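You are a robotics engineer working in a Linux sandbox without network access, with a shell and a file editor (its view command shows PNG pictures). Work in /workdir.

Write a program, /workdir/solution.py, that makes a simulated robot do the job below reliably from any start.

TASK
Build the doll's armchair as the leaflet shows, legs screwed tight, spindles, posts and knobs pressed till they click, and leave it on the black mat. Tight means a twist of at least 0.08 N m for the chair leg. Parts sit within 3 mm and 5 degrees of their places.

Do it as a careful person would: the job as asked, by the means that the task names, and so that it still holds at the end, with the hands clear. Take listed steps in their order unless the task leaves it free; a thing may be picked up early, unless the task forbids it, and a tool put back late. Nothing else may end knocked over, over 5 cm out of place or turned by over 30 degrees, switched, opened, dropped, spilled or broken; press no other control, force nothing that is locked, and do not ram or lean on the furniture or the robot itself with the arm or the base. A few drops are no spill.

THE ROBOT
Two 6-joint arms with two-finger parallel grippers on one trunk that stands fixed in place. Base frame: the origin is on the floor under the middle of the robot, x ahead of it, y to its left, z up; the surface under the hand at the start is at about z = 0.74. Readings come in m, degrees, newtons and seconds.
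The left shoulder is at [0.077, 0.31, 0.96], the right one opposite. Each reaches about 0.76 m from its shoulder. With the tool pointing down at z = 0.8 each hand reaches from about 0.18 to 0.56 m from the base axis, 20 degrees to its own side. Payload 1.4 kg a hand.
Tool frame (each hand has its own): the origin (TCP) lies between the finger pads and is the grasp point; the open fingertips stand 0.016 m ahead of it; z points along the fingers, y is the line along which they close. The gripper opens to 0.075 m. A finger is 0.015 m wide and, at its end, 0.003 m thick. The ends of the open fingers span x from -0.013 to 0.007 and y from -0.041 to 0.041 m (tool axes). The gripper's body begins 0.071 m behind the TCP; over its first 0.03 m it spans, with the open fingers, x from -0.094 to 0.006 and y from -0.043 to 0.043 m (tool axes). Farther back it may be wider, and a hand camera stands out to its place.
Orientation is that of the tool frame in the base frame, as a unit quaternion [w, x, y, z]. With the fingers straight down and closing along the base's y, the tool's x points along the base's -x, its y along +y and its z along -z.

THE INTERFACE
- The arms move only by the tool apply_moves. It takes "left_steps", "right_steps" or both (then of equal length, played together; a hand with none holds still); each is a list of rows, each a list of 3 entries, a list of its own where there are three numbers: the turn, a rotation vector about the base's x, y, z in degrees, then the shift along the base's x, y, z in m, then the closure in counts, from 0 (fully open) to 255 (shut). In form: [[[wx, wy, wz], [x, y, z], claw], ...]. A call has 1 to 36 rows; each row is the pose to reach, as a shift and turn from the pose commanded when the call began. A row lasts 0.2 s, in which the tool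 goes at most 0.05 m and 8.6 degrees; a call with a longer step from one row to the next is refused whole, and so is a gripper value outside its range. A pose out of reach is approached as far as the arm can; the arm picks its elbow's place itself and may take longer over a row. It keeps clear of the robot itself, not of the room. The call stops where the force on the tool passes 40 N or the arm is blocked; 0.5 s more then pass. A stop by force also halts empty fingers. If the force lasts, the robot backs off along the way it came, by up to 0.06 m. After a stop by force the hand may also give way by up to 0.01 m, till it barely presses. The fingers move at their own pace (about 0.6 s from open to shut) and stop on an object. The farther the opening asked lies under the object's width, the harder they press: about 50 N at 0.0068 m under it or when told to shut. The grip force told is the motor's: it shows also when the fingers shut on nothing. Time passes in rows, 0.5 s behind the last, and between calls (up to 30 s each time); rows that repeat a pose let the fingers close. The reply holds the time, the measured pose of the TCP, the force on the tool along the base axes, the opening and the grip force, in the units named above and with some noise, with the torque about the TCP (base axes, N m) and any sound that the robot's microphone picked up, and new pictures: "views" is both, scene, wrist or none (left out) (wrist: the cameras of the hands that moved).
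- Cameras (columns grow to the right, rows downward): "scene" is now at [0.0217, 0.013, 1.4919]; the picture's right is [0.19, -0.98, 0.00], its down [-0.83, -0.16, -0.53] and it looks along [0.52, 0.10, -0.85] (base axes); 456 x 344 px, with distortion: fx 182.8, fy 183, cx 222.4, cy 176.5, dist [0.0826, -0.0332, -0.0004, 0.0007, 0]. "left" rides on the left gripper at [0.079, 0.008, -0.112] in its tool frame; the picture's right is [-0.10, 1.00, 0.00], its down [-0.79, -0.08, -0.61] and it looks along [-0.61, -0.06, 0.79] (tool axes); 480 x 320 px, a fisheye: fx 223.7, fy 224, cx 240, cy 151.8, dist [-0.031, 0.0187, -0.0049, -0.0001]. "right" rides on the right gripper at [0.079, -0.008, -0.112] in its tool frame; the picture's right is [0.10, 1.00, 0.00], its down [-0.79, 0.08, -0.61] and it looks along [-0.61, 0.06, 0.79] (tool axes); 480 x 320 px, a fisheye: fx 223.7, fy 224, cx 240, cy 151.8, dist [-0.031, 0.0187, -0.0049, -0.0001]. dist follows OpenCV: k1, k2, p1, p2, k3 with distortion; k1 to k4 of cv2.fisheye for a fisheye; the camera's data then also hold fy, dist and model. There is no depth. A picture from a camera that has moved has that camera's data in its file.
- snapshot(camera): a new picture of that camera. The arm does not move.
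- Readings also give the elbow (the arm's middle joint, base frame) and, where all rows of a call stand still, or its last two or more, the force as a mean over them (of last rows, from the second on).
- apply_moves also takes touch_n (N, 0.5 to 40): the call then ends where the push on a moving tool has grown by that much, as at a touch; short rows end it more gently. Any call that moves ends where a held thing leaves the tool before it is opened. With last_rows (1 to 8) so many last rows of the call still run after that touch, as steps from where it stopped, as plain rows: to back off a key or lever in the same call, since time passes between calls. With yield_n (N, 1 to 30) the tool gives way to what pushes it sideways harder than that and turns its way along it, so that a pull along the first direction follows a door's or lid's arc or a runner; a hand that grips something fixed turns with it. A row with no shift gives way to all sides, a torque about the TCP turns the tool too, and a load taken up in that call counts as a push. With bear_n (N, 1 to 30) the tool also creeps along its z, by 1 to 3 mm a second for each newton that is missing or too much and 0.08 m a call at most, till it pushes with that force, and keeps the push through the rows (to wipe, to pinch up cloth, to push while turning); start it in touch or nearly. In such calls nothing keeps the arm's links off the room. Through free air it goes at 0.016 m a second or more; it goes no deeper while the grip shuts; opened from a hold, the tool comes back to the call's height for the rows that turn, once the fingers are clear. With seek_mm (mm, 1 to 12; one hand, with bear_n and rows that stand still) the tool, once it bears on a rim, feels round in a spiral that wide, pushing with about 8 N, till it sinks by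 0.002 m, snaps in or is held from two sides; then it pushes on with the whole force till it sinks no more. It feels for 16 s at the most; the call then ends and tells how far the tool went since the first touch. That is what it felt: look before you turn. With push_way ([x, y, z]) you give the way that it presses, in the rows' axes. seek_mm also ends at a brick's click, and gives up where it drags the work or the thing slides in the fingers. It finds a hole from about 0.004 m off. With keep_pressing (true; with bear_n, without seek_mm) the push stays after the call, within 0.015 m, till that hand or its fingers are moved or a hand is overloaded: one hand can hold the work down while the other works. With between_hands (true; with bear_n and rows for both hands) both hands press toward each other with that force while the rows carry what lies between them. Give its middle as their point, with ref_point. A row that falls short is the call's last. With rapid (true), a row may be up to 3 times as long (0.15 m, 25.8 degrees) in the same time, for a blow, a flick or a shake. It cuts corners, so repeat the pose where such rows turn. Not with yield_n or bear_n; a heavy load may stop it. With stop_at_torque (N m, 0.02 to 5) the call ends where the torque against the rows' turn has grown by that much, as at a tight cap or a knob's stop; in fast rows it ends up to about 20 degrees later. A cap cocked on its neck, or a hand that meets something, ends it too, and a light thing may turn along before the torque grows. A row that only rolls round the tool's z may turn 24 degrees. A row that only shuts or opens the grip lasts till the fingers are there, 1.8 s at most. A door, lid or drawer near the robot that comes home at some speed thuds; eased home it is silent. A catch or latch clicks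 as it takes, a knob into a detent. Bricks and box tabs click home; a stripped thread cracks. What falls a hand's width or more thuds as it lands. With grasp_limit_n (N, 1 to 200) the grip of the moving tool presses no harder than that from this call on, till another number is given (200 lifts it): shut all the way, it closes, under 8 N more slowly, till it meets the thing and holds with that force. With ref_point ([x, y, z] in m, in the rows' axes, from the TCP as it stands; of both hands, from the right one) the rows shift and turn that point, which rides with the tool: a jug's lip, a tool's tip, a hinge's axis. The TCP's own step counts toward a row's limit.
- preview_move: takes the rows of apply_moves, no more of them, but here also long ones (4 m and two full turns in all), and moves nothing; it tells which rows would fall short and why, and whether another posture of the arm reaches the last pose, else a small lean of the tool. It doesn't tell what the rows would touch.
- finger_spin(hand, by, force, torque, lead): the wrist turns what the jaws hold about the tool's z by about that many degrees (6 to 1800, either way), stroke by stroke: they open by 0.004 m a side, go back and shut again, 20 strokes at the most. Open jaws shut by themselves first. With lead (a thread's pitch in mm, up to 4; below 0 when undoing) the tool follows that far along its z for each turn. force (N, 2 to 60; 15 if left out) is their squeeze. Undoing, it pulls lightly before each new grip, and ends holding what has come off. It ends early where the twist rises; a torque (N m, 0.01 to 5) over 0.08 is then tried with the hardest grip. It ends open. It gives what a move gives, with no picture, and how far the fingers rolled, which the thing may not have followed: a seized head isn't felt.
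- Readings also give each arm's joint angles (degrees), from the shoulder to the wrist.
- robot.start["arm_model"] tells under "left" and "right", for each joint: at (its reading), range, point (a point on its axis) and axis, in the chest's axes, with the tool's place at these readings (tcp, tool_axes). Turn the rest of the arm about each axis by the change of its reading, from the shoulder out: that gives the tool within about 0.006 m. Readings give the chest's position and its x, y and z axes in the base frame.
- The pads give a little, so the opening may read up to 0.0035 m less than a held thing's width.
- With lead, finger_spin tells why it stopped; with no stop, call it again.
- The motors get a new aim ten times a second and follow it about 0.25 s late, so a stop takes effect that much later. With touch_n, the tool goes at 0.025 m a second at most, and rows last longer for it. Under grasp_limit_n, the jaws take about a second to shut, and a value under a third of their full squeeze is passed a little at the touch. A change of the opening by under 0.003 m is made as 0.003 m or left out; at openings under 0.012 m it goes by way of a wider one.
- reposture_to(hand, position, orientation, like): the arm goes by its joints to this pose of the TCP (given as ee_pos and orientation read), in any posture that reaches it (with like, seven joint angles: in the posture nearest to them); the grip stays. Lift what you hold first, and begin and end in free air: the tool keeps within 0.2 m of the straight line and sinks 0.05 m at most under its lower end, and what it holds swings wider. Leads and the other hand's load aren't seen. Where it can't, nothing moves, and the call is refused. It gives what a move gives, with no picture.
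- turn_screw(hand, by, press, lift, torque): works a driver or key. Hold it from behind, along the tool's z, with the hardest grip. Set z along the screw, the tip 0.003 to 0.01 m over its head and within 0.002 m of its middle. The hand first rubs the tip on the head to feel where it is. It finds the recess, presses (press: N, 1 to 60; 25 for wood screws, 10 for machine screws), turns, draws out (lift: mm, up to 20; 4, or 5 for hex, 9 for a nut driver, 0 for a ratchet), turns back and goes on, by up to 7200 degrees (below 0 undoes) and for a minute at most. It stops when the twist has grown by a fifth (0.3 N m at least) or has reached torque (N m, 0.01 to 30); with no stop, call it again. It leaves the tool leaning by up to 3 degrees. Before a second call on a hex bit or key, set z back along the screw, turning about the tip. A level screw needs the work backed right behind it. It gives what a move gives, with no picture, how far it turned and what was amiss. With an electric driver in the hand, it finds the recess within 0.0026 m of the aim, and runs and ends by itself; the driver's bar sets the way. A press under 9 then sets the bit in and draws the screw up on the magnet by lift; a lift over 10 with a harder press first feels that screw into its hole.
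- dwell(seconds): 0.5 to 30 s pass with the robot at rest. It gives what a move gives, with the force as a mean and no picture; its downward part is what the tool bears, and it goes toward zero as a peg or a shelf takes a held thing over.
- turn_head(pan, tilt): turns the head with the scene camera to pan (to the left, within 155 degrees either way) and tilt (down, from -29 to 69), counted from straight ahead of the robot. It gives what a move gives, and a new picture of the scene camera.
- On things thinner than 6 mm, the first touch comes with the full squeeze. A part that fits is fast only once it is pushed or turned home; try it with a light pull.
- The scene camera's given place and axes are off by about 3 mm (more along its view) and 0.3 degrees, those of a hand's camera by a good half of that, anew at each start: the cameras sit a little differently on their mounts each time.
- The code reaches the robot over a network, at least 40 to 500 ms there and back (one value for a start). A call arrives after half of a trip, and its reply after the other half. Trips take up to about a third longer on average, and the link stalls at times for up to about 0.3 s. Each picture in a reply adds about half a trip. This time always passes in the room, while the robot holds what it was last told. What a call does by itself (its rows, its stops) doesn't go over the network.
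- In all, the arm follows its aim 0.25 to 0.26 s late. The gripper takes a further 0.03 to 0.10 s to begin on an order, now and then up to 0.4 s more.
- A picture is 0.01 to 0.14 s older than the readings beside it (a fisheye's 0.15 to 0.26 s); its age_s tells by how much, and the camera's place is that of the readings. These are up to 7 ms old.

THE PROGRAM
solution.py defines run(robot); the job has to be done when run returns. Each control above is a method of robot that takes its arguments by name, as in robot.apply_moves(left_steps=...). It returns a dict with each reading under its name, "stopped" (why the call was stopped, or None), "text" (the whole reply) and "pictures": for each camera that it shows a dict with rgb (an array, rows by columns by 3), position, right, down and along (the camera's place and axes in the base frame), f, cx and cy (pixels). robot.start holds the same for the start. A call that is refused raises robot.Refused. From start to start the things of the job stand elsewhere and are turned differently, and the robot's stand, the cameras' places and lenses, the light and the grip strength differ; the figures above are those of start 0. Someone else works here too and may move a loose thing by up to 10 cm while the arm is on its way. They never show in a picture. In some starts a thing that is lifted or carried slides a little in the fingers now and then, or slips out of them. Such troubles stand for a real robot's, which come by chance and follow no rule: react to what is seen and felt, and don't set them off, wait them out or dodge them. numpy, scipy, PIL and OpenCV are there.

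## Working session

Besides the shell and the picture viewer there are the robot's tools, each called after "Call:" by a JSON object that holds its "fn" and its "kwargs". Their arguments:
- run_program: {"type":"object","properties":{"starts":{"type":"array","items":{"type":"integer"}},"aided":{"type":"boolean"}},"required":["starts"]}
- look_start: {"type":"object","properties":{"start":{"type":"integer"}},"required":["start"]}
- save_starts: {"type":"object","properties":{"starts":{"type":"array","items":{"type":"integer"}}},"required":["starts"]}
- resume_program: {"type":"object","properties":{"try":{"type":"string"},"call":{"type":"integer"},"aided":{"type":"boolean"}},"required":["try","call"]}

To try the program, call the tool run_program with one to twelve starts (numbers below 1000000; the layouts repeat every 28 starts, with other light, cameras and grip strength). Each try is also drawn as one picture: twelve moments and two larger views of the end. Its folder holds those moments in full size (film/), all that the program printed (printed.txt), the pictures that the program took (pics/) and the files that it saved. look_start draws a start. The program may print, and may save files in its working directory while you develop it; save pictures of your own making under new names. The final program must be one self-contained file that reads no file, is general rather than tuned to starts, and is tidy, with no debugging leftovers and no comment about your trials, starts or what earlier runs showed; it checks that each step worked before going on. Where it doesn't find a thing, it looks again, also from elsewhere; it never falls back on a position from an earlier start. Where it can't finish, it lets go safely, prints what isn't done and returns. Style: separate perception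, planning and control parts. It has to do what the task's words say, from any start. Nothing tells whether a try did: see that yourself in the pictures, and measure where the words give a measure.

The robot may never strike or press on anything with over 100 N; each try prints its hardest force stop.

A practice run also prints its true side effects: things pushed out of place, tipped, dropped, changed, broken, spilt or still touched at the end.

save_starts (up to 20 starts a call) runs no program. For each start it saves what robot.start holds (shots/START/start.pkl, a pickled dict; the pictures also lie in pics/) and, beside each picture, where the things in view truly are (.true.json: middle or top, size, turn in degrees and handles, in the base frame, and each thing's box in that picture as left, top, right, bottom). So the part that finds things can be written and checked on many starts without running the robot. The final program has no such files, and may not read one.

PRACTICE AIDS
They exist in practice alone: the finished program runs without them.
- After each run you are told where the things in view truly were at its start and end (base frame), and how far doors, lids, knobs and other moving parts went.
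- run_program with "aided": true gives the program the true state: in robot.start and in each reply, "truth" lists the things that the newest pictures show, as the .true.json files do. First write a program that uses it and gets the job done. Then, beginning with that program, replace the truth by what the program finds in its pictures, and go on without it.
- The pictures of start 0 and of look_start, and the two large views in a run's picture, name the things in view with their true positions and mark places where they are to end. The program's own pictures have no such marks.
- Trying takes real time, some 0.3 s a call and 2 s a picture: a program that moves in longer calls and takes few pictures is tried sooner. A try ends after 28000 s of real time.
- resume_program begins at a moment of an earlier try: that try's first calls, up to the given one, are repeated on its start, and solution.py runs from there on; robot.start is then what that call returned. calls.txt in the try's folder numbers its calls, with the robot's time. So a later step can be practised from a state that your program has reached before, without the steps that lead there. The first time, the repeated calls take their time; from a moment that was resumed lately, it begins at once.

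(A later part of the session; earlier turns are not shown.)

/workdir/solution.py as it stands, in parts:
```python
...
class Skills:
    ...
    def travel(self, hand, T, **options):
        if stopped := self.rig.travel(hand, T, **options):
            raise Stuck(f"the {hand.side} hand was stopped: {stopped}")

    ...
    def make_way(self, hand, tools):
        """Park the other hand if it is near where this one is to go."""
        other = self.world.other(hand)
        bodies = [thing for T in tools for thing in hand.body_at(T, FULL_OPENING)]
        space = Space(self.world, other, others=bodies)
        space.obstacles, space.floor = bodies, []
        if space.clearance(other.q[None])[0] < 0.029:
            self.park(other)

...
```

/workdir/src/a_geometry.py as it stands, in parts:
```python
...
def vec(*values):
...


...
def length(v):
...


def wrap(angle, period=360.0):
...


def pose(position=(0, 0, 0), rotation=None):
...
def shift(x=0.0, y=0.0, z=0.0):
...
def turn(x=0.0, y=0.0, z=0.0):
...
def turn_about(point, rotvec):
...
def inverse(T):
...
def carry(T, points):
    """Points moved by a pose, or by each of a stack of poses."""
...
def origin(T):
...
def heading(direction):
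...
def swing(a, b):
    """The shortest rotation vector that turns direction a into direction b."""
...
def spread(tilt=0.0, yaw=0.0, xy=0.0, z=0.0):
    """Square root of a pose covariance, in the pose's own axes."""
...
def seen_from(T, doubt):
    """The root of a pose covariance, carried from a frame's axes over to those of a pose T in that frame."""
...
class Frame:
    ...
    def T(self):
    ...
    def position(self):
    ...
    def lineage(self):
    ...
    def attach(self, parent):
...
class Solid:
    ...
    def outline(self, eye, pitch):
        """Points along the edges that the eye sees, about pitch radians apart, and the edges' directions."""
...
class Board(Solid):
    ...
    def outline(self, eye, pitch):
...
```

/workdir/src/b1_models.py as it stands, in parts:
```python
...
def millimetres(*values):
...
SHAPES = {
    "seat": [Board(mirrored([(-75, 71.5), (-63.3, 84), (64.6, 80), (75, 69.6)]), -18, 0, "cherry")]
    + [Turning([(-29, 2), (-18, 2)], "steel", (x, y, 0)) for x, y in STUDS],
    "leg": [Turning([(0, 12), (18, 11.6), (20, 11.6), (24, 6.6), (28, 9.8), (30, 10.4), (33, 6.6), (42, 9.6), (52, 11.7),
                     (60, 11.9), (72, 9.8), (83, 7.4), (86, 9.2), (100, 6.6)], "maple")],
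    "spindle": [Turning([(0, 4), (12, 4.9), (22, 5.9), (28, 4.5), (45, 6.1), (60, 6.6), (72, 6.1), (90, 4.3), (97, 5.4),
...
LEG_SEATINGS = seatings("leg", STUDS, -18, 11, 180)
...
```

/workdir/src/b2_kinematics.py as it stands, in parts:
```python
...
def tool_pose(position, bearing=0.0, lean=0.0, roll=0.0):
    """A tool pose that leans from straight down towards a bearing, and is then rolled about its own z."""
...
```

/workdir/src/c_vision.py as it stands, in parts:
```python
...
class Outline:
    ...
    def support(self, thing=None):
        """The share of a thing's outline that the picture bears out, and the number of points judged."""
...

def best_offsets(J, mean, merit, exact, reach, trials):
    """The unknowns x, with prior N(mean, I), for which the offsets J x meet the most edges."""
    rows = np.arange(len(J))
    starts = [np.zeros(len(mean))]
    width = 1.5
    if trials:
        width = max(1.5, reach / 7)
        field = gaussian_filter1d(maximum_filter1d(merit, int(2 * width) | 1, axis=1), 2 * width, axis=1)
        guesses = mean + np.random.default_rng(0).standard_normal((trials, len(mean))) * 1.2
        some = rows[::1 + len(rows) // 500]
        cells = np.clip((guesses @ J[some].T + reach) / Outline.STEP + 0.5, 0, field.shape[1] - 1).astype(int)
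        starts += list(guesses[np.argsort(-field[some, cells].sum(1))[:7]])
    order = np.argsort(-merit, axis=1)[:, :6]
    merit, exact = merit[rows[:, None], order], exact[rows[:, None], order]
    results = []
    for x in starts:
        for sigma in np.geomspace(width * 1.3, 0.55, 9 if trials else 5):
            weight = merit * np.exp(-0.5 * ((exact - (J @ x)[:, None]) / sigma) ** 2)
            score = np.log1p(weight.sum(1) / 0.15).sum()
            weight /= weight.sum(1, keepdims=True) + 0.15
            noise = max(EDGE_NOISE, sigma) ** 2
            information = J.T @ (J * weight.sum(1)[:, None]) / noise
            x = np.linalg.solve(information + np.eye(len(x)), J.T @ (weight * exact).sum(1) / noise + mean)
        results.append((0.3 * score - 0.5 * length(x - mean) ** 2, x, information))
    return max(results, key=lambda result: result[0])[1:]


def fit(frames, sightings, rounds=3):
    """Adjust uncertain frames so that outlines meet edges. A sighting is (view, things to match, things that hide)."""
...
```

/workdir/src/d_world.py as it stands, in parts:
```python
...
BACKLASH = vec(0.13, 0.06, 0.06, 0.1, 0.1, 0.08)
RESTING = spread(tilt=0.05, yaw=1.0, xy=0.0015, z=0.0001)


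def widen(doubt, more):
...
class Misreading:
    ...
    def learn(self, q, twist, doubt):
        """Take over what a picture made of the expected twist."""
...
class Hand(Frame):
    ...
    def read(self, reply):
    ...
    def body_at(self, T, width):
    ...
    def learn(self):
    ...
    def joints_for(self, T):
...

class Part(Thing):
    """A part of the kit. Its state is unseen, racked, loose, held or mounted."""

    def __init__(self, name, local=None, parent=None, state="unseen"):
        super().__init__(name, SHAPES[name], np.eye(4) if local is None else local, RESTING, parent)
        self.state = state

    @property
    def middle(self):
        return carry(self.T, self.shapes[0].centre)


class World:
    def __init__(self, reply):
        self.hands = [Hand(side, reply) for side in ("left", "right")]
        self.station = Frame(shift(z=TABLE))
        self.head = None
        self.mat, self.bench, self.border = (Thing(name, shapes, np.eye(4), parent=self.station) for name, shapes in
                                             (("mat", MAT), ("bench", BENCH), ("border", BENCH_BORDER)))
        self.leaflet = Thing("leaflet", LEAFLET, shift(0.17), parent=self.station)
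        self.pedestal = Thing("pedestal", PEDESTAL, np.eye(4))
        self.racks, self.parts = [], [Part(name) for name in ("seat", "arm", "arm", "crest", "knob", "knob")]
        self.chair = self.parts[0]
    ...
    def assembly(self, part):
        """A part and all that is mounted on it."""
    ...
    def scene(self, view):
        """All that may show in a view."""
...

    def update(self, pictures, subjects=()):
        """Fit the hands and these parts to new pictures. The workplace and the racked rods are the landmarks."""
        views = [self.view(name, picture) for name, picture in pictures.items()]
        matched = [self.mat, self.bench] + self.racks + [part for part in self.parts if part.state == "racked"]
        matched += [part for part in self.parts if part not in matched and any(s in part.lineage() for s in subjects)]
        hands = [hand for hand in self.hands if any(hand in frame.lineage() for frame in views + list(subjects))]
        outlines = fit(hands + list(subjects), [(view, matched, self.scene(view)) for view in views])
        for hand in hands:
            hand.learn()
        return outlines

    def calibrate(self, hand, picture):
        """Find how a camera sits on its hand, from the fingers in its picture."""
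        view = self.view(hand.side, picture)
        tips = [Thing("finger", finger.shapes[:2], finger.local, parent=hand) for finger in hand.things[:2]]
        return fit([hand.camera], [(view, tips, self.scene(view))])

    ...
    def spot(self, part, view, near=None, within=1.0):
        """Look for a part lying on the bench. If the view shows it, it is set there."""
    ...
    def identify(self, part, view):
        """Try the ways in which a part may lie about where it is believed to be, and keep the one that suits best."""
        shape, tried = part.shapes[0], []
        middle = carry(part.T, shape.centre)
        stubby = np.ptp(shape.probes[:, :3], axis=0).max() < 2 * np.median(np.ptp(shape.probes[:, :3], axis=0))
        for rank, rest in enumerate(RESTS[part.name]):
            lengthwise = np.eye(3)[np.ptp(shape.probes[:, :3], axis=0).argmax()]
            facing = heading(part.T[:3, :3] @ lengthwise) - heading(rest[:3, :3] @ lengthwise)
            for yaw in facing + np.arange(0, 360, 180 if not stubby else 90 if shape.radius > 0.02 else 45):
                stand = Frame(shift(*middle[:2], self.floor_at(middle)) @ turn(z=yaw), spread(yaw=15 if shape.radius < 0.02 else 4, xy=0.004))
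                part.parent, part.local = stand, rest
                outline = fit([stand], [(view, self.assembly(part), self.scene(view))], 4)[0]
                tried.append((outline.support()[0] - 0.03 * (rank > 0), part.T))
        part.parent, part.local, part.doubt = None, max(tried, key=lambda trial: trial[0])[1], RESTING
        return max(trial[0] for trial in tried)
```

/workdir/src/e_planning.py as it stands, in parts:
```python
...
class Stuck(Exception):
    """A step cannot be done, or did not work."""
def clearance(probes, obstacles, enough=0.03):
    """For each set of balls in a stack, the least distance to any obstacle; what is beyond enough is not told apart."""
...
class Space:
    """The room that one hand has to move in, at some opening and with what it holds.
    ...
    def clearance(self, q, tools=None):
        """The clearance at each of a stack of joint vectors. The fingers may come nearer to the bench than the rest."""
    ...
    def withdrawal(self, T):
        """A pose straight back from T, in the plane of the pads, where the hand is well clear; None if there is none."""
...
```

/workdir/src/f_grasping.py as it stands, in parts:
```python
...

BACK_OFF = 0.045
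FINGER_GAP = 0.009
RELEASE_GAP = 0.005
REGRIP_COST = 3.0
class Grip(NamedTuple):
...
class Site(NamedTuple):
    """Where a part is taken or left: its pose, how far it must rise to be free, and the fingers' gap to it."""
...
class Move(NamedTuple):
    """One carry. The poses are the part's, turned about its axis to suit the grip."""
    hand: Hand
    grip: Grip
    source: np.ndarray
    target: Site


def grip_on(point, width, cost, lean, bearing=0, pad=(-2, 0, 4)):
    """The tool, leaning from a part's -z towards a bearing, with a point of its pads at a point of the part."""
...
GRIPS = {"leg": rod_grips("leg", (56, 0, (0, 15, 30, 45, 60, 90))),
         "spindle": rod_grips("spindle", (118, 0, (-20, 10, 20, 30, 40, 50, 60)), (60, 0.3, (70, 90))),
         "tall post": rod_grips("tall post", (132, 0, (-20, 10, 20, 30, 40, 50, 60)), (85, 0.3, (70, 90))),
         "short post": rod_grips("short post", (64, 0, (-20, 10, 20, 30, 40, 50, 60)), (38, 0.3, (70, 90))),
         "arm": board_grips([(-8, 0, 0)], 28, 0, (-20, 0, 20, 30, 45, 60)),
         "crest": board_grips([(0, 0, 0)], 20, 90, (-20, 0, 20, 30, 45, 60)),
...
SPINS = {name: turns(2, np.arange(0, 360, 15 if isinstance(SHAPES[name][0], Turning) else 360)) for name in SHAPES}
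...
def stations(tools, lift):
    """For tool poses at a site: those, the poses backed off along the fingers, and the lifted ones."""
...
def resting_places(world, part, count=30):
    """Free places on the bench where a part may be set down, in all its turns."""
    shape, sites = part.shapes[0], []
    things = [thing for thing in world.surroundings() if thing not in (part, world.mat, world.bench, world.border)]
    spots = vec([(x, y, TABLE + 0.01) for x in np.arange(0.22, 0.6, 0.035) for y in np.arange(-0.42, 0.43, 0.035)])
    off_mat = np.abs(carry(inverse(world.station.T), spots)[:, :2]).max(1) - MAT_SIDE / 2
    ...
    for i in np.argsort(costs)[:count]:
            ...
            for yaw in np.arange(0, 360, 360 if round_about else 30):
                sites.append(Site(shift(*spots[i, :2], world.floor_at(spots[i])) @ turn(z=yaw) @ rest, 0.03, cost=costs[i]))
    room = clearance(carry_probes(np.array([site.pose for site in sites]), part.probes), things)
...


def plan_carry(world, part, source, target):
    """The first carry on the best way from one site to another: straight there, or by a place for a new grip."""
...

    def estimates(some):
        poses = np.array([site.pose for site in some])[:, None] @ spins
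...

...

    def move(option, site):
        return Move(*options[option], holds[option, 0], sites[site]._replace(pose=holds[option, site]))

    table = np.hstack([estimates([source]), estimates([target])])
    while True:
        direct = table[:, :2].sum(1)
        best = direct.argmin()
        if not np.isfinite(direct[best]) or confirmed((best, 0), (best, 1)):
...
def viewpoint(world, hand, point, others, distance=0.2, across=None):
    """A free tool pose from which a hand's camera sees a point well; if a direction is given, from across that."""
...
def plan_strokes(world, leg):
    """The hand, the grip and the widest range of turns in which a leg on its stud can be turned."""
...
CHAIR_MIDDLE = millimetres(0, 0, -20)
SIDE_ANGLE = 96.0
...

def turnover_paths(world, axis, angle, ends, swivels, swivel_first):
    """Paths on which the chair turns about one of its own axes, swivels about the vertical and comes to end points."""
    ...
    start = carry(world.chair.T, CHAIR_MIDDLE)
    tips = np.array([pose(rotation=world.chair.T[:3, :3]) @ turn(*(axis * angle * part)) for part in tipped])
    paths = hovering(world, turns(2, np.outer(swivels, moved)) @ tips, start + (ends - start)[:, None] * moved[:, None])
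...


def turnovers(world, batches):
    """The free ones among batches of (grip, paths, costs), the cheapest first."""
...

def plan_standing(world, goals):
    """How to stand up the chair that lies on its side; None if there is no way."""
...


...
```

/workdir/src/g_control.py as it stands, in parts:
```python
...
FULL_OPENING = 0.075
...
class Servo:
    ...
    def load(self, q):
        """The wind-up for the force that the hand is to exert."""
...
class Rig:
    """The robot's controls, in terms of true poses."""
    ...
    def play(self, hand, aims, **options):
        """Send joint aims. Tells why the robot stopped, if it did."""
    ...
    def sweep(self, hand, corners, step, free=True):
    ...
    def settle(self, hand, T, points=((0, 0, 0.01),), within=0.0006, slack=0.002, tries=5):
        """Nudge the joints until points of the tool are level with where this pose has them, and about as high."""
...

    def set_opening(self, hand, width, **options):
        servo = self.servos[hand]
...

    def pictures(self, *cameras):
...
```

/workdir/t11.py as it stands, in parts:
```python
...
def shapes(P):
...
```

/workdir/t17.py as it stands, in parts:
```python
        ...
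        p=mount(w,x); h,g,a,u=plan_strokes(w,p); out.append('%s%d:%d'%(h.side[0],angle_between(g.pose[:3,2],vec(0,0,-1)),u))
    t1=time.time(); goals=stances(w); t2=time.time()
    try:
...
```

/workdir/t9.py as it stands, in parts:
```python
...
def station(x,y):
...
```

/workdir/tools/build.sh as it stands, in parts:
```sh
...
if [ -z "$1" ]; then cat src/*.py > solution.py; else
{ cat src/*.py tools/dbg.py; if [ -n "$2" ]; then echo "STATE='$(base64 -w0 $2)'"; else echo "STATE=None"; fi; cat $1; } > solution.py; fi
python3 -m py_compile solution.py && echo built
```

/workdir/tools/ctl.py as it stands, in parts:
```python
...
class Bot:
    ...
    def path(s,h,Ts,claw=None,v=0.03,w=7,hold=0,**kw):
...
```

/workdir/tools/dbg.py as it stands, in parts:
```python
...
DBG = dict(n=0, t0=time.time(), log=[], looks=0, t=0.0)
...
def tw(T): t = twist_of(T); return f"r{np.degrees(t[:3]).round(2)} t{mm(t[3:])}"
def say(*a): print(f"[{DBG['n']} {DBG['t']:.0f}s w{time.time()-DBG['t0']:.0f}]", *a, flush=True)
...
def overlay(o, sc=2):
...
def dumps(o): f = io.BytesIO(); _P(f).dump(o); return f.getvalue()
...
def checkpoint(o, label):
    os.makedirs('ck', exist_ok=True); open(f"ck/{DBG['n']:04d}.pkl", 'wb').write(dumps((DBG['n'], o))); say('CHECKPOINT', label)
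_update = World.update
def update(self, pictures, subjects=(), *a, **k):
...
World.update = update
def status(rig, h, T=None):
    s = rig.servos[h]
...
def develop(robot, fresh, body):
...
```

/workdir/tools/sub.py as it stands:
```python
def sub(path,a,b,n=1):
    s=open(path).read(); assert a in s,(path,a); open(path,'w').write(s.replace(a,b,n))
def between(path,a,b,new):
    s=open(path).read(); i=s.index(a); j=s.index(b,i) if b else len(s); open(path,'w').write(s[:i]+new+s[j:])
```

```bash
cd /workdir && cat > /tmp/e1.py <<'EOF'
exec(open('tools/sub.py').read())
between('src/f_grasping.py','def plan_standing',None,'''def lying_side(chair):
    """For the chair on its side: the bearing, in its own axes, of the seat's edge that is uppermost."""
    return 90 * round(heading(chair.T[2, :3]) / 90)


def tipped_back(side, angle):
    """The upright chair, in its own axes, tipped so that one side rises and the feet of the other stay down."""
    return turn_about(turn(z=side)[:3, :3] @ millimetres(-70 if side % 180 else -63, 0, -118), turn(z=side - 90)[:3, 0] * angle)


def plan_standing(world, goals):
    """How to stand up the chair that lies on its side; None if there is no way. It may end tipped on two feet."""
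    upward, side = world.chair.T[2, :3], lying_side(world.chair)
    rim = turn(z=side) @ shift(0.074 if side % 180 else 0.067, 0, -0.009)
    grips = [Grip(rim @ turn(z=slant) @ turn(y=-90) @ turn(z=roll), 0.018, abs(slant) / 40) for slant in (-20, 0, 20) for roll in (90, -90)]
    poses, costs = goals
    batches = []
    for short in (0, 10, 20):
        ends = poses @ tipped_back(side, short)
        rotvec = swing(ends[0, 2, :3], upward)
        swivels = wrap(vec([heading(T[:3, 0]) for T in ends]) - heading((world.chair.T @ turn(*rotvec))[:3, 0]))
        paths = turnover_paths(world, rotvec, carry(ends, CHAIR_MIDDLE[None])[:, 0], swivels, True)
        batches += [(grip, paths, costs + short / 40 + np.abs(swivels) / 300) for grip in grips]
    return next(turnovers(world, batches), None)


def plan_laying(world, goals):
    """How to lay the upturned chair on its side so that it can then be stood up. It hangs from the leg that its weight tightens."""
    ends, swivels = map(vec, zip(*[(world.station.position + (x, y, 0), swivel) for x in (-0.035, 0, 0.035) for y in (-0.035, 0, 0.035)
                                   for swivel in range(-45, 46, 15)]))
    batches = []
    for side in (0, 90, 180, 270):
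        downward, axis = turn(z=side)[:3, 0], turn(z=side - 90)[:3, 0]
        leg = min(LEG_SEATINGS, key=lambda seating: origin(seating.pose) @ (downward - axis))
        paths = turnover_paths(world, axis * SIDE_ANGLE, ends, swivels, False)
        costs = np.abs(swivels) / 100 + 8 * np.linalg.norm(origin(paths[:, -1])[:, :2] - world.station.position[:2], axis=1)
        costs += 2 * (side % 180 == 0)
        for lean, bearing in itertools.product((-60, -45, 45, 60), range(0, 360, 30)):
            grip = grip_on((0, 0, 54), 23, 0.3 * (lean < 0), lean, bearing)
            batches.append((grip._replace(pose=leg.pose @ grip.pose), paths, costs))
    upturned, tried = world.chair.local, []
    for option in turnovers(world, batches):
        if len(tried) < 20 and not any(np.allclose(option.path[-1], end) for end in tried):
            tried.append(option.path[-1])
            world.chair.local = option.path[-1]
            onward = plan_standing(world, goals)
            world.chair.local = upturned
            if onward:
                return option
    raise Stuck("no way to turn the chair over")
''')
sub('src/f_grasping.py','def turnover_paths(world, axis, angle, ends','def turnover_paths(world, rotvec, ends')
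sub('src/f_grasping.py','turn(*(axis * angle * part))','turn(*rotvec * part)')
sub('t17.py',"    t1=time.time();","    w.chair.local=shift(*w.chair.position)@turn(z=-float(os.environ.get('YAW',20)))@pose(rotation=w.chair.T[:3,:3])\n    t1=time.time();")
EOF
python3 /tmp/e1.py; (python3 t17.py 0 1 2 3 4 5 6 7 8 9 10 11 12 13 > /tmp/a.txt & python3 t17.py 14 15 16 17 18 19 20 21 22 23 24 25 26 27 > /tmp/b.txt; wait; cat /tmp/a.txt /tmp/b.txt)
```

```text
0 [429. -17.] r15:130 l15:170 l15:170 l15:170 | lay l tq 0.20 up [ 0.  -1.   0.1] [-32. -21.  13.] [-4. 56. 73.] | stand r [  64.    1. -103.] [-57. -21. -82.] yaw -60 tilt 20 [28. 22.] t 2 0 1
1 [381. 135.] l15:170 l15:170 l15:170 l15:170 | lay l tq 0.20 up [ 0.  -1.   0.1] [-34. -36.  24.] [-31.  54.  77.] | stand l [65.  6.  4.] [34. 70.  3.] yaw -60 tilt 20 [39. 11.] t 1 0 1
2 [379.  86.] l15:170 l15:170 l15:170 l15:170 | lay l tq 0.20 up [ 0.  -1.   0.1] [-17. -49.  41.] [36. 45. 63.] | stand l [69.  6.  0.] [52. 70. -8.] yaw -60 tilt 20 [39. 11.] t 1 0 1
3 [428. -14.] r15:170 l15:170 l15:170 l15:170 | lay l tq 0.20 up [ 0.  -1.   0.1] [-35. -17.  10.] [ 3. 59. 69.] | stand r [  64.    2. -106.] [-57. -21. -82.] yaw -60 tilt 20 [28. 22.] t 1 0 1
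4 [428. -12.] r15:170 l15:170 l15:170 l15:170 | lay l tq 0.20 up [ 0.  -1.   0.1] [-29. -22.  13.] [-5. 56. 74.] | stand r [  64.    1. -102.] [-57. -22. -82.] yaw -60 tilt 20 [28. 22.] t 1 0 1
5 [381. -16.] r0:170 l15:170 l0:170 l15:170 | lay l tq 0.20 up [ 0.  -1.   0.1] [-36. -25.  15.] [16. 64. 56.] | stand r [63.  3. 63.] [-6. 65. 39.] yaw -0 tilt 20 [-11.  45.] t 1 0 1
6 [426.  90.] l15:170 l15:170 l15:170 l15:170 | lay l tq 0.20 up [ 0.  -1.   0.1] [-38. -26.  16.] [30. 66. 42.] | stand l [ 48.  14. -22.] [18. 70. 15.] yaw -45 tilt 20 [21. 21.] t 1 0 1
7 [426. -13.] r15:130 l15:170 l15:170 l15:170 | lay l tq 0.20 up [ 0.  -1.   0.1] [-26. -30.  19.] [10. 61. 65.] | stand r [71.  3. 61.] [-2. 65. 39.] yaw -0 tilt 20 [-33.  45.] t 1 0 1
8 [380.  87.] l15:170 l15:170 l15:170 l15:170 | lay l tq 0.20 up [ 0.  -1.   0.1] [-28. -38.  27.] [-10.  60.  65.] | stand l [70.  6. -7.] [52. 70. -8.] yaw -60 tilt 20 [39. 11.] t 1 0 1
9 [427.  37.] l30:130 l15:170 l15:170 l15:170 | lay l tq 0.20 up [ 0.  -1.   0.1] [-23. -34.  23.] [-4. 59. 69.] | stand r [  70.    2. -105.] [-58.  16. -96.] yaw -30 tilt 20 [ 0. 39.] t 1 0 1
10 [387.  37.] l15:170 l15:170 l15:170 l15:170 | lay l tq 0.20 up [ 0.  -1.   0.1] [-37. -26.  16.] [34. 67. 37.] | stand r [67.  3. 61.] [-61.   7.  87.] yaw -45 tilt 20 [21. 21.] t 1 0 1
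11 [330.  85.] l15:170 l15:170 l0:170 l0:170 | lay l tq 0.20 up [ 0.  -1.   0.1] [-39. -34.  23.] [ 3. 65. 50.] | stand l [ 63.   6. -12.] [16. 69. 16.] yaw -75 tilt 20 [54. 12.] t 1 0 1
12 [428. 139.] l15:170 l15:170 l15:170 l15:170 | lay l tq 0.20 up [ 0.  -1.   0.1] [-37. -32.  21.] [-25.  54.  77.] | stand l [72.  6.  1.] [16. 69. 20.] yaw -60 tilt 20 [28. 22.] t 1 0 1
13 [381.  81.] l15:170 l15:170 l15:170 l15:170 | lay l tq 0.20 up [ 0.  -1.   0.1] [-34. -33.  22.] [24. 66. 42.] | stand l [ 72.   6. -20.] [53. 70. -9.] yaw -60 tilt 20 [39. 11.] t 1 0 1
14 [429.  86.] l15:170 l15:170 l15:170 l15:170 | lay l tq 0.20 up [ 0.  -1.   0.1] [ -5. -52.  48.] [50. 46. 54.] | stand l [72.  6. -8.] [36. 70.  7.] yaw -60 tilt 20 [28. 22.] t 1 0 1
15 [431.  34.] l15:150 l15:170 l15:170 l15:170 | lay l tq 0.20 up [ 0.  -1.   0.1] [  3. -54.  52.] [42. 44. 69.] | stand l [47.  5.  3.] [36. 71.  7.] yaw -45 tilt 20 [21. 21.] t 1 0 1
16 [425. -15.] r15:170 l15:170 l15:170 l15:170 | lay l tq 0.20 up [ 0.  -1.   0.1] [-38. -13.   7.] [13. 61. 63.] | stand r [71.  3. 59.] [-2. 65. 38.] yaw -0 tilt 20 [-33.  45.] t 1 0 1
17 [477. -61.] r15:120 l30:100 r15:170 l15:170 | lay l tq 0.19 up [0.  1.  0.1] [ 19.  55. -57.] [-46. -37. -93.] | stand l [ 61.  -0. -17.] [-62. -51. -75.] yaw 0 tilt 10 [-33.   0.] t 1 0 1
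18 [381.  38.] l15:160 l15:170 l15:170 l15:170 | lay l tq 0.20 up [ 0.  -1.   0.1] [-38. -23.  14.] [32. 67. 37.] | stand r [66.  3. 63.] [-62.   7.  88.] yaw -45 tilt 20 [21. 21.] t 1 0 1
19 [329.  83.] l15:170 l0:170 l15:170 l0:170 | lay l tq 0.20 up [ 0.  -1.   0.1] [-17. -51.  45.] [55. 46. 39.] | stand l [ 63.   6. -15.] [17. 69. 15.] yaw -75 tilt 20 [54. 12.] t 1 0 1
20 [429. -22.] r15:170 l15:170 l15:170 l15:170 | lay l tq 0.20 up [ 0.  -1.   0.1] [-33. -25.  16.] [-10.  54.  77.] | stand r [ 63.   1. -99.] [-58. -21. -82.] yaw -60 tilt 20 [28. 22.] t 1 0 1
21 [428. -16.] r15:130 l15:170 l15:170 l15:170 | lay l tq 0.20 up [ 0.  -1.   0.1] [-31. -23.  14.] [-8. 55. 75.] | stand r [  64.    1. -100.] [-57. -21. -82.] yaw -60 tilt 20 [28. 22.] t 1 0 1
22 [384.  89.] l15:170 l15:170 l0:170 l15:170 | lay l tq 0.20 up [ 0.  -1.   0.1] [-34. -38.  27.] [-9. 61. 65.] | stand l [71.  6. -7.] [50. 70. -6.] yaw -60 tilt 20 [39. 11.] t 1 0 1
23 [434. 139.] l15:170 l15:170 l15:170 l15:170 | lay l tq 0.19 up [0.  1.  0.1] [ 33.  45. -84.] [ 52. -57. -39.] | stand l [73. -6. -0.] [ 35. -70.  -4.] yaw 0 tilt 20 [-44. -78.] t 1 0 1
24 [379. -15.] r0:170 l15:170 l15:170 l15:170 | lay l tq 0.20 up [ 0.  -1.   0.1] [-31. -25.  15.] [19. 64. 54.] | stand r [63.  3. 63.] [-7. 65. 40.] yaw -0 tilt 20 [-11.  45.] t 1 0 1
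25 [330. 135.] l15:170 l15:170 l0:170 l0:170 | lay l tq 0.20 up [ 0.  -1.   0.1] [ 26. -44.  77.] [39. 58. 52.] | stand l [60.  6.  7.] [ 2. 68. 25.] yaw -75 tilt 20 [54. 12.] t 1 0 1
26 [427.  31.] r15:170 l15:170 l15:170 l15:170 | lay l tq 0.20 up [ 0.  -1.   0.1] [-16. -46.  37.] [41. 44. 69.] | stand r [ 71.   0. -94.] [-58.  17. -96.] yaw -30 tilt 20 [ 0. 39.] t 1 0 1
27 [432. -61.] r0:170 r15:170 l15:160 l15:170 | lay l tq 0.20 up [ 0.  -1.   0.1] [-31. -10.   6.] [20. 61. 64.] | stand r [67.  3. 57.] [-19.  60.  51.] yaw -15 tilt 20 [12. 43.] t 1 0 1
```

```bash
cd /workdir && cat > /tmp/e2.py <<'EOF'
exec(open('tools/sub.py').read())
# ---- world: parts know their doubt, tracking with retries
between('src/d_world.py','class Part(Thing):','class World:','''class Part(Thing):
    """A part of the kit. Its state is unseen, racked, loose, held or mounted."""

    def __init__(self, name, local=None, parent=None, state="unseen"):
        super().__init__(name, SHAPES[name], np.eye(4) if local is None else local, np.zeros((6, 6)), parent)
        self.state = state

    @property
    def middle(self):
        return carry(self.T, self.shapes[0].centre)

    def drift(self):
        """How the part may have moved unseen since the last picture."""
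        if self.state == "held":
            turned = 4.0 if self.name == "knob" else 1.0 if self.name == "seat" else 0.35
            return seen_from(self.local, np.diag(np.r_[np.radians([turned, max(turned, 1.0), turned]), 0.0008, 0.0002, 0.0008]))
        if self.state == "loose":
            return seen_from(pose(-self.middle) @ self.T, spread(tilt=0.1, yaw=1.0, xy=0.0015, z=0.0002))
        return spread(tilt=0.4, xy=0.0004, z=0.0002)


''')
sub('src/d_world.py','RESTING = spread(tilt=0.05, yaw=1.0, xy=0.0015, z=0.0001)\n','FOUND = 0.5\n')
sub('src/d_world.py','part.parent, part.local, part.doubt = None, max(tried, key=lambda trial: trial[0])[1], RESTING','part.parent, part.local = None, max(tried, key=lambda trial: trial[0])[1]\n        part.doubt = part.drift()')
between('src/d_world.py','    def update(self','    def calibrate','''    def match(self, views, hands, subjects):
        """Fit hands and parts to views. The workplace and the racked rods are the landmarks."""
        matched = [self.mat, self.bench] + self.racks + [part for part in self.parts if part.state == "racked"]
        matched += [part for part in self.parts if part not in matched and any(s in part.lineage() for s in subjects)]
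        return fit(hands + subjects, [(view, matched, self.scene(view)) for view in views])

    def track(self, pictures, subjects=()):
        """Bring the hands and these parts up to date with new pictures. Gives the parts that are not about where they were."""
        views, subjects = [self.view(name, picture) for name, picture in pictures.items()], list(subjects)
        hands = [hand for hand in self.hands if any(hand in frame.lineage() for frame in views + subjects)]
        priors = [(frame, frame.local, frame.doubt) for frame in hands + subjects]
        missing = []
        for boldness in (1, 6, 0):
            for frame, local, doubt in priors:
                frame.local = local
                frame.doubt = doubt if frame in hands else widen(doubt, frame.drift() * (boldness if frame in missing else 1))
            sought = [part for part in subjects if boldness or part not in missing]
            outlines = self.match(views, hands, sought)
            if boldness:
                missing = [part for part in sought if share_found(outlines, self.assembly(part)) < FOUND]
            if not missing:
                break
        for hand in hands:
            hand.learn()
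        return missing

''')
sub('src/c_vision.py','''def best_offsets(''','''def share_found(outlines, things):
    """The share of these things' outlines that some pictures bear out."""
    shares, counts = vec([outline.support(thing) for outline in outlines for thing in things]).T
    return shares @ counts / (counts.sum() + 2)


def best_offsets(''')
# ---- planning: a held part is planned from the grip it has
sub('src/f_grasping.py','''    source: np.ndarray
    target: Site
''','''    source: np.ndarray
    target: Site
    last: bool
''')
between('src/f_grasping.py','def plan_carry','    def estimates','''def plan_carry(world, part, target):
    """The first carry on the best way to a site: straight there, or by a place for a new grip. A held part keeps its grip."""
    options = [(hand, grip) for hand in world.hands for grip in GRIPS[part.name]]
    source = Site(part.T, LIFT)
    sites, spins, holds = [source, target], SPINS[part.name], {}
    if part.state == "held":
        options.insert(0, (part.parent, Grip(inverse(part.local), part.parent.width, 0)))
        holds[0, 0] = part.T

''')
sub('src/f_grasping.py',"sites[site]._replace(pose=holds[option, site]))","sites[site]._replace(pose=holds[option, site]), site == 1)")
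sub('src/f_grasping.py','''estimates([target])])
''','''estimates([target])])
    if part.state == "held":
        table[0, 0], table[1:, 0] = -1, np.inf
''')
sub('src/f_grasping.py','BACK_OFF = 0.045\n','BACK_OFF = 0.045\nLIFT = 0.035\n')
sub('src/f_grasping.py','@ rest, 0.03, cost=costs[i]','@ rest, LIFT, cost=costs[i]')
# ---- control
sub('src/g_control.py','''    def set_opening(''','''    def exert(self, hand, force=None, point=None, rows=2):
        """Wind the joints up so that the hand exerts a force at a point that rides with it; with no force, relax."""
        servo = self.servos[hand]
        relaxed = servo.aim - servo.load(hand.q)
        servo.push = None if force is None else (vec(force), carry(inverse(hand.T), point))
        return self.play(hand, list(np.linspace(servo.aim, relaxed + servo.load(hand.q), rows + 1)[1:]))

    def set_opening(''')
between('tools/dbg.py','_update = World.update','def status','''_track = World.track; _match = World.match
def match(self, views, hands, subjects):
    fr = hands + subjects; before = [f.local for f in fr]
    outs = _match(self, views, hands, subjects); DBG['outs'] = outs
    say('look', ' '.join('%.2f/%d' % o.support() for o in outs), *[f"| {getattr(f,'name',None) or f.side[0]} {'%.2f' % share_found(outs, self.assembly(f)) if f in subjects else ''} {tw(inverse(b)@f.local)}" for f, b in zip(fr, before)])
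    return outs
def track(self, pictures, subjects=(), *a, **k):
    os.makedirs('look', exist_ok=True); name = f"look/{DBG['n']:04d}"
    open(name + '.pkl', 'wb').write(dumps((self, pictures, subjects)))
    r = _track(self, pictures, subjects, *a, **k)
    cv2.imwrite(name + '.jpg', np.hstack([overlay(o) for o in DBG['outs']]))
    return r
World.track = track; World.match = match
''')
EOF
python3 /tmp/e2.py
cat > src/h_skills.py <<'EOF'


# ======================================================================================
# Control: looking, taking hold, setting down and fitting parts.
# ======================================================================================

DOWN = vec(0, 0, -1)
STROKE_OPENING = 0.040
THREAD_PITCH = 0.001
THREAD_LENGTH = 0.003
SURELY_FREE = 860
CHAIR_WEIGHT = 3.3


class Lost(Stuck):
    """A part is not where it should be."""

    def __init__(self, part):
        super().__init__(f"the {part.name} is not where it should be")
        self.part = part


class Skills:
    def __init__(self, rig):
        self.rig, self.world, self.chair = rig, rig.world, rig.world.chair

    def look(self, hands, *subjects):
        for part in self.world.track(self.rig.pictures(*[hand.side for hand in hands]), subjects):
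            raise Lost(part)

    @staticmethod
    def unhindered(hand, stopped):
        if stopped:
            raise Stuck(f"the {hand.side} hand was stopped: {stopped}")

    def travel(self, hand, T, **options):
        self.unhindered(hand, self.rig.travel(hand, T, **options))

    def glide(self, hand, *poses, step=0.008, **options):
        self.unhindered(hand, self.rig.glide(hand, *poses, step=step, **options))

    def park(self, hand):
        self.travel(hand, tool_pose((0.22, 0.47 * hand.linkage.sign, 1.03), 30 * hand.linkage.sign, 30))

    def make_way(self, hand, tools):
        """Park the other hand if it is near where this one is to go."""
        other = self.world.other(hand)
        bodies = [thing for T in tools for thing in hand.body_at(T, FULL_OPENING)]
        space = Space(self.world, other, others=bodies)
        space.obstacles, space.floor = bodies, []
        if space.clearance(other.q[None])[0] < 0.029:
            self.park(other)

    def post_watcher(self, hand, point, tools, others=()):
        """Bring the other hand's camera to where it sees a point from across this hand's line of sight. Gives the hands that see it."""
        other = self.world.other(hand)
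        bodies = [thing for T in tools for thing in hand.body_at(T, hand.width + 2 * RELEASE_GAP)] + list(others)
        T = viewpoint(self.world, other, point, bodies + hand.things, across=point - origin(tools[0] @ hand.camera.local))
        if T is None:
            self.make_way(hand, tools)
            return [hand]
        self.travel(other, T)
        return [hand, other]

    def reach(self, hand, grip, part, opening):
        """Bring the open fingers round a part, correcting the way by what the hand's camera sees."""
        self.make_way(hand, stations(part.T @ grip.pose, LIFT))
        self.travel(hand, part.T @ grip.pose @ shift(z=-BACK_OFF - 0.01))
        self.rig.set_opening(hand, opening)
        for distance in (BACK_OFF * 0.6, 0.0):
            self.look([hand], part)
            self.glide(hand, part.T @ grip.pose @ shift(z=-BACK_OFF * 0.6), part.T @ grip.pose @ shift(z=-distance))
        self.rig.settle(hand, part.T @ grip.pose, within=0.0015, slack=0.0015, tries=3)

    def close(self, hand, width):
        self.rig.set_opening(hand, 0.0)
        if not -0.005 < hand.width - width < 0.003:
            raise Stuck(f"the {hand.side} hand's fingers closed to {1000 * hand.width:.0f} mm, not to {1000 * width:.0f} mm")

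    def take(self, hand, grip, part):
        self.reach(hand, grip, part, grip.width + 2 * FINGER_GAP)
        self.close(hand, grip.width)
        part.attach(hand)
        part.local = shift(y=-carry(part.local, origin(grip.pose))[1]) @ part.local
        part.state, hand.held = "held", part
        part.doubt = 2 * part.drift()

    def withdraw(self, hand):
        T = Space(self.world, hand).withdrawal(hand.T)
        if T is not None:
            self.glide(hand, T, free=False)

    def release(self, hand, gap=RELEASE_GAP, home=None):
        """Open the fingers. The part stays where it is, or at its home on the chair."""
        part, hand.held = hand.held, None
        part.attach(None)
        part.state = "loose"
        if home is not None:
            part.parent, part.local, part.state = self.chair, home, "mounted"
        part.doubt = 2 * part.drift()
        self.rig.set_opening(hand, hand.width + 2 * gap + 0.002)

    def pick_up(self, part, move):
        part.local = part.local @ inverse(part.T) @ move.source
        self.take(move.hand, move.grip, part)
        self.glide(move.hand, shift(z=LIFT) @ move.hand.T, free=False)
        self.look([move.hand], part)

    def put_down(self, part, move):
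        hand, place = move.hand, move.target.pose
        self.make_way(hand, stations(place @ inverse(part.local), LIFT))
        self.travel(hand, shift(z=LIFT) @ place @ inverse(part.local))
        self.look([hand], part)
        self.glide(hand, shift(z=0.005) @ place @ inverse(part.local))
        self.rig.settle(hand, shift(z=0.005) @ place @ inverse(part.local), within=0.003, tries=2)
        self.glide(hand, shift(z=-0.001) @ place @ inverse(part.local), step=0.004, free=False)
        self.release(hand, FINGER_GAP)
        part.local = shift(*(part.middle - carry(place, part.shapes[0].centre))[:2]) @ place
        self.withdraw(hand)

    def present(self, part, move, mouth):
        """Hold a part just above the place where it meets the chair. Gives its home in the chair's axes, and the hands that see it."""
        hand, home = move.hand, inverse(self.chair.T) @ move.target.pose
        tools = [self.tool_for(part, home, height) for height in (mouth, 0, mouth + 0.02)]
        eyes = self.post_watcher(hand, origin(move.target.pose @ shift(z=mouth)), tools)
        self.travel(hand, tools[2])
        self.look(eyes, part, self.chair)
        self.glide(hand, self.tool_for(part, home, mouth + 0.02), self.tool_for(part, home, mouth + 0.005))
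        return home, eyes

    def tool_for(self, part, home, height):
        """The pose of the tool with which a held part is so high above its home."""
        return self.chair.T @ home @ shift(z=height) @ inverse(part.local)

    def height_of(self, part, home):
        return (inverse(self.chair.T @ home) @ part.T)[2, 3]

    def engage(self, part, home, mouth, eyes):
        """Lower a part past the place where it meets the chair. If it lands on the rim, lift it and aim anew."""
        hand = part.parent
        for attempt in range(10):
            self.look(eyes, part, self.chair)
            aim = home @ turn(z=137.5 * attempt) @ shift(0.0004 * max(attempt - 2, 0) ** 0.7) @ turn(z=-137.5 * attempt)
            self.rig.settle(hand, self.tool_for(part, aim, mouth + 0.003), origin(part.local)[None], within=0.0008, tries=4)
            self.glide(hand, self.tool_for(part, aim, mouth - 0.007), step=0.003, free=False)
            if self.height_of(part, home) < mouth - 0.003:
                return
            self.glide(hand, self.tool_for(part, home, mouth + 0.004), step=0.004, free=False)
        raise Stuck(f"the {part.name} does not find its place")

    def screw(self, leg):
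        """Turn a leg stroke by stroke, until it is so tight that it drags the seat round while it is pressed down."""
        hand, grip, first, span = plan_strokes(self.world, leg)
        home, facing, turned = leg.local, leg.T[:3, :3], 0

        def tools(*angles):
            leg.local = home @ shift(z=max(THREAD_LENGTH - THREAD_PITCH * turned / 360, 0))
            return [pose(leg.position, facing) @ turn(z=first - angle) @ grip.pose for angle in angles]

        def arc(start, end, **options):
            self.glide(hand, *tools(*np.linspace(start, end, int(abs(end - start) / 10) + 2)[1:]), step=0.016, **options)

        eyes = self.post_watcher(hand, leg.position, tools(span / 2, 0, span / 4, 3 * span / 4, span))
        self.travel(hand, tools(0)[0] @ shift(z=-BACK_OFF - 0.01))
        self.rig.set_opening(hand, STROKE_OPENING)
        self.look(eyes, self.chair)
        self.glide(hand, tools(0)[0] @ shift(z=-BACK_OFF / 2), *tools(0))
        while turned < 2 * SURELY_FREE:
            self.look(eyes, self.chair)
            self.rig.settle(hand, *tools(0), within=0.0012, tries=3)
            self.close(hand, grip.width)
            angle, tight = min(span, max(SURELY_FREE - turned, 0)), False
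            self.rig.exert(hand, DOWN * (2 if angle == span else 5), leg.position)
            if angle:
                arc(0, angle, free=False)
            if angle < span:
                self.look(eyes[-1:], self.chair)
                before = heading(self.chair.T[:3, 0])
                while angle < span - 6 and not tight:
                    arc(angle, min(angle + 12, span), free=False)
                    angle = min(angle + 12, span)
                    self.chair.doubt = widen(self.chair.doubt, seen_from(inverse(leg.local), spread(yaw=4)))
                    self.look(eyes[-1:], self.chair)
                    tight = wrap(before - heading(self.chair.T[:3, 0])) > 4
            turned += angle
            self.rig.exert(hand)
            self.rig.set_opening(hand, STROKE_OPENING)
            if tight:
                leg.local = home
                return self.withdraw(hand)
            arc(angle, 0)
        raise Stuck("a leg does not get tight")
EOF
cat > src/i_job.py <<'EOF'


# ======================================================================================
# The job.
# ======================================================================================

class Job:
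    def __init__(self, robot):
        self.world = World(robot.start)
        self.rig = Rig(robot, self.world)
        self.skills = Skills(self.rig)
        self.chair = self.world.chair

    def survey(self):
        world, rig = self.world, self.rig
        for hand in world.hands:
            rig.sweep(hand, [hand.joints_for(tool_pose((0.22, 0.47 * hand.linkage.sign, 1.03), 30 * hand.linkage.sign, 30))], 0.04)
        picture = rig.pictures("scene")["scene"]
        if not world.survey(picture):
            raise Stuck("the workplace is not found")
        view = world.view("scene", picture)
        for part in world.parts[:6]:
            world.spot(part, view)
        for hand in world.hands:
            for opening in (FULL_OPENING, 0.025):
                rig.set_opening(hand, opening)
                world.calibrate(hand, rig.pictures(hand.side)[hand.side])
        middle = world.station.position
        for hand in world.hands:
            side = hand.linkage.sign
            for T in (tool_pose((middle[0] - 0.1, middle[1] + 0.15 * side, 0.97), -15 * side, 15),
                      tool_pose((middle[0] - 0.08, middle[1] + 0.03 * side, 0.9), -30 * side, 25)):
                self.skills.travel(hand, T)
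                self.skills.look([hand], self.chair)
            self.skills.park(hand)

    def bring(self, part, seating):
        """Get a part into a hand that can fit it, by way of the bench if that needs a new grip."""
        for _ in range(8):
            move = plan_carry(self.world, part, Site(self.chair.T @ seating.pose, seating.mouth + 0.02, RELEASE_GAP))
            if part.state != "held":
                self.skills.pick_up(part, move)
            elif move.last:
                return move
            else:
                self.skills.put_down(part, move)
        raise Stuck(f"no good grip on the {part.name}")

    def choose(self, name):
        spares = [part for part in self.world.parts if part.name == name and part.state != "mounted"]
        return min(spares, key=lambda part: (("held", "loose", "racked", "unseen").index(part.state), abs(part.position[1] - self.chair.position[1])))

    def mount_leg(self, seating):
        leg, skills = self.choose("leg"), self.skills
        move = self.bring(leg, seating)
        home, eyes = skills.present(leg, move, seating.mouth)
        skills.engage(leg, home, seating.mouth, eyes)
        skills.glide(move.hand, skills.tool_for(leg, home, 0.001), step=0.003, free=False)
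        skills.release(move.hand, FINGER_GAP, home)
        skills.withdraw(move.hand)
        skills.screw(leg)
EOF
cat > exp.py <<'EOF'
def fresh(robot):
    j=Job(robot); j.survey(); checkpoint(j,'surveyed'); return j
_glide=Rig.glide
def glide(self,hand,*poses,**k):
    r=_glide(self,hand,*poses,**k); status(self,hand,poses[-1]); return r
Rig.glide=glide
def body(j):
    w=j.world
    for x in sorted(LEG_SEATINGS,key=lambda x:-length(origin(w.chair.T@x.pose)-w.hands[0].linkage.foot)):
        j.mount_leg(x); say('chair',tw(w.chair.T), heading(w.chair.T[:3,0])); checkpoint(j,'leg')
def run(robot): develop(robot,fresh,body)
EOF
tools/build.sh exp.py
```

```text
built
```

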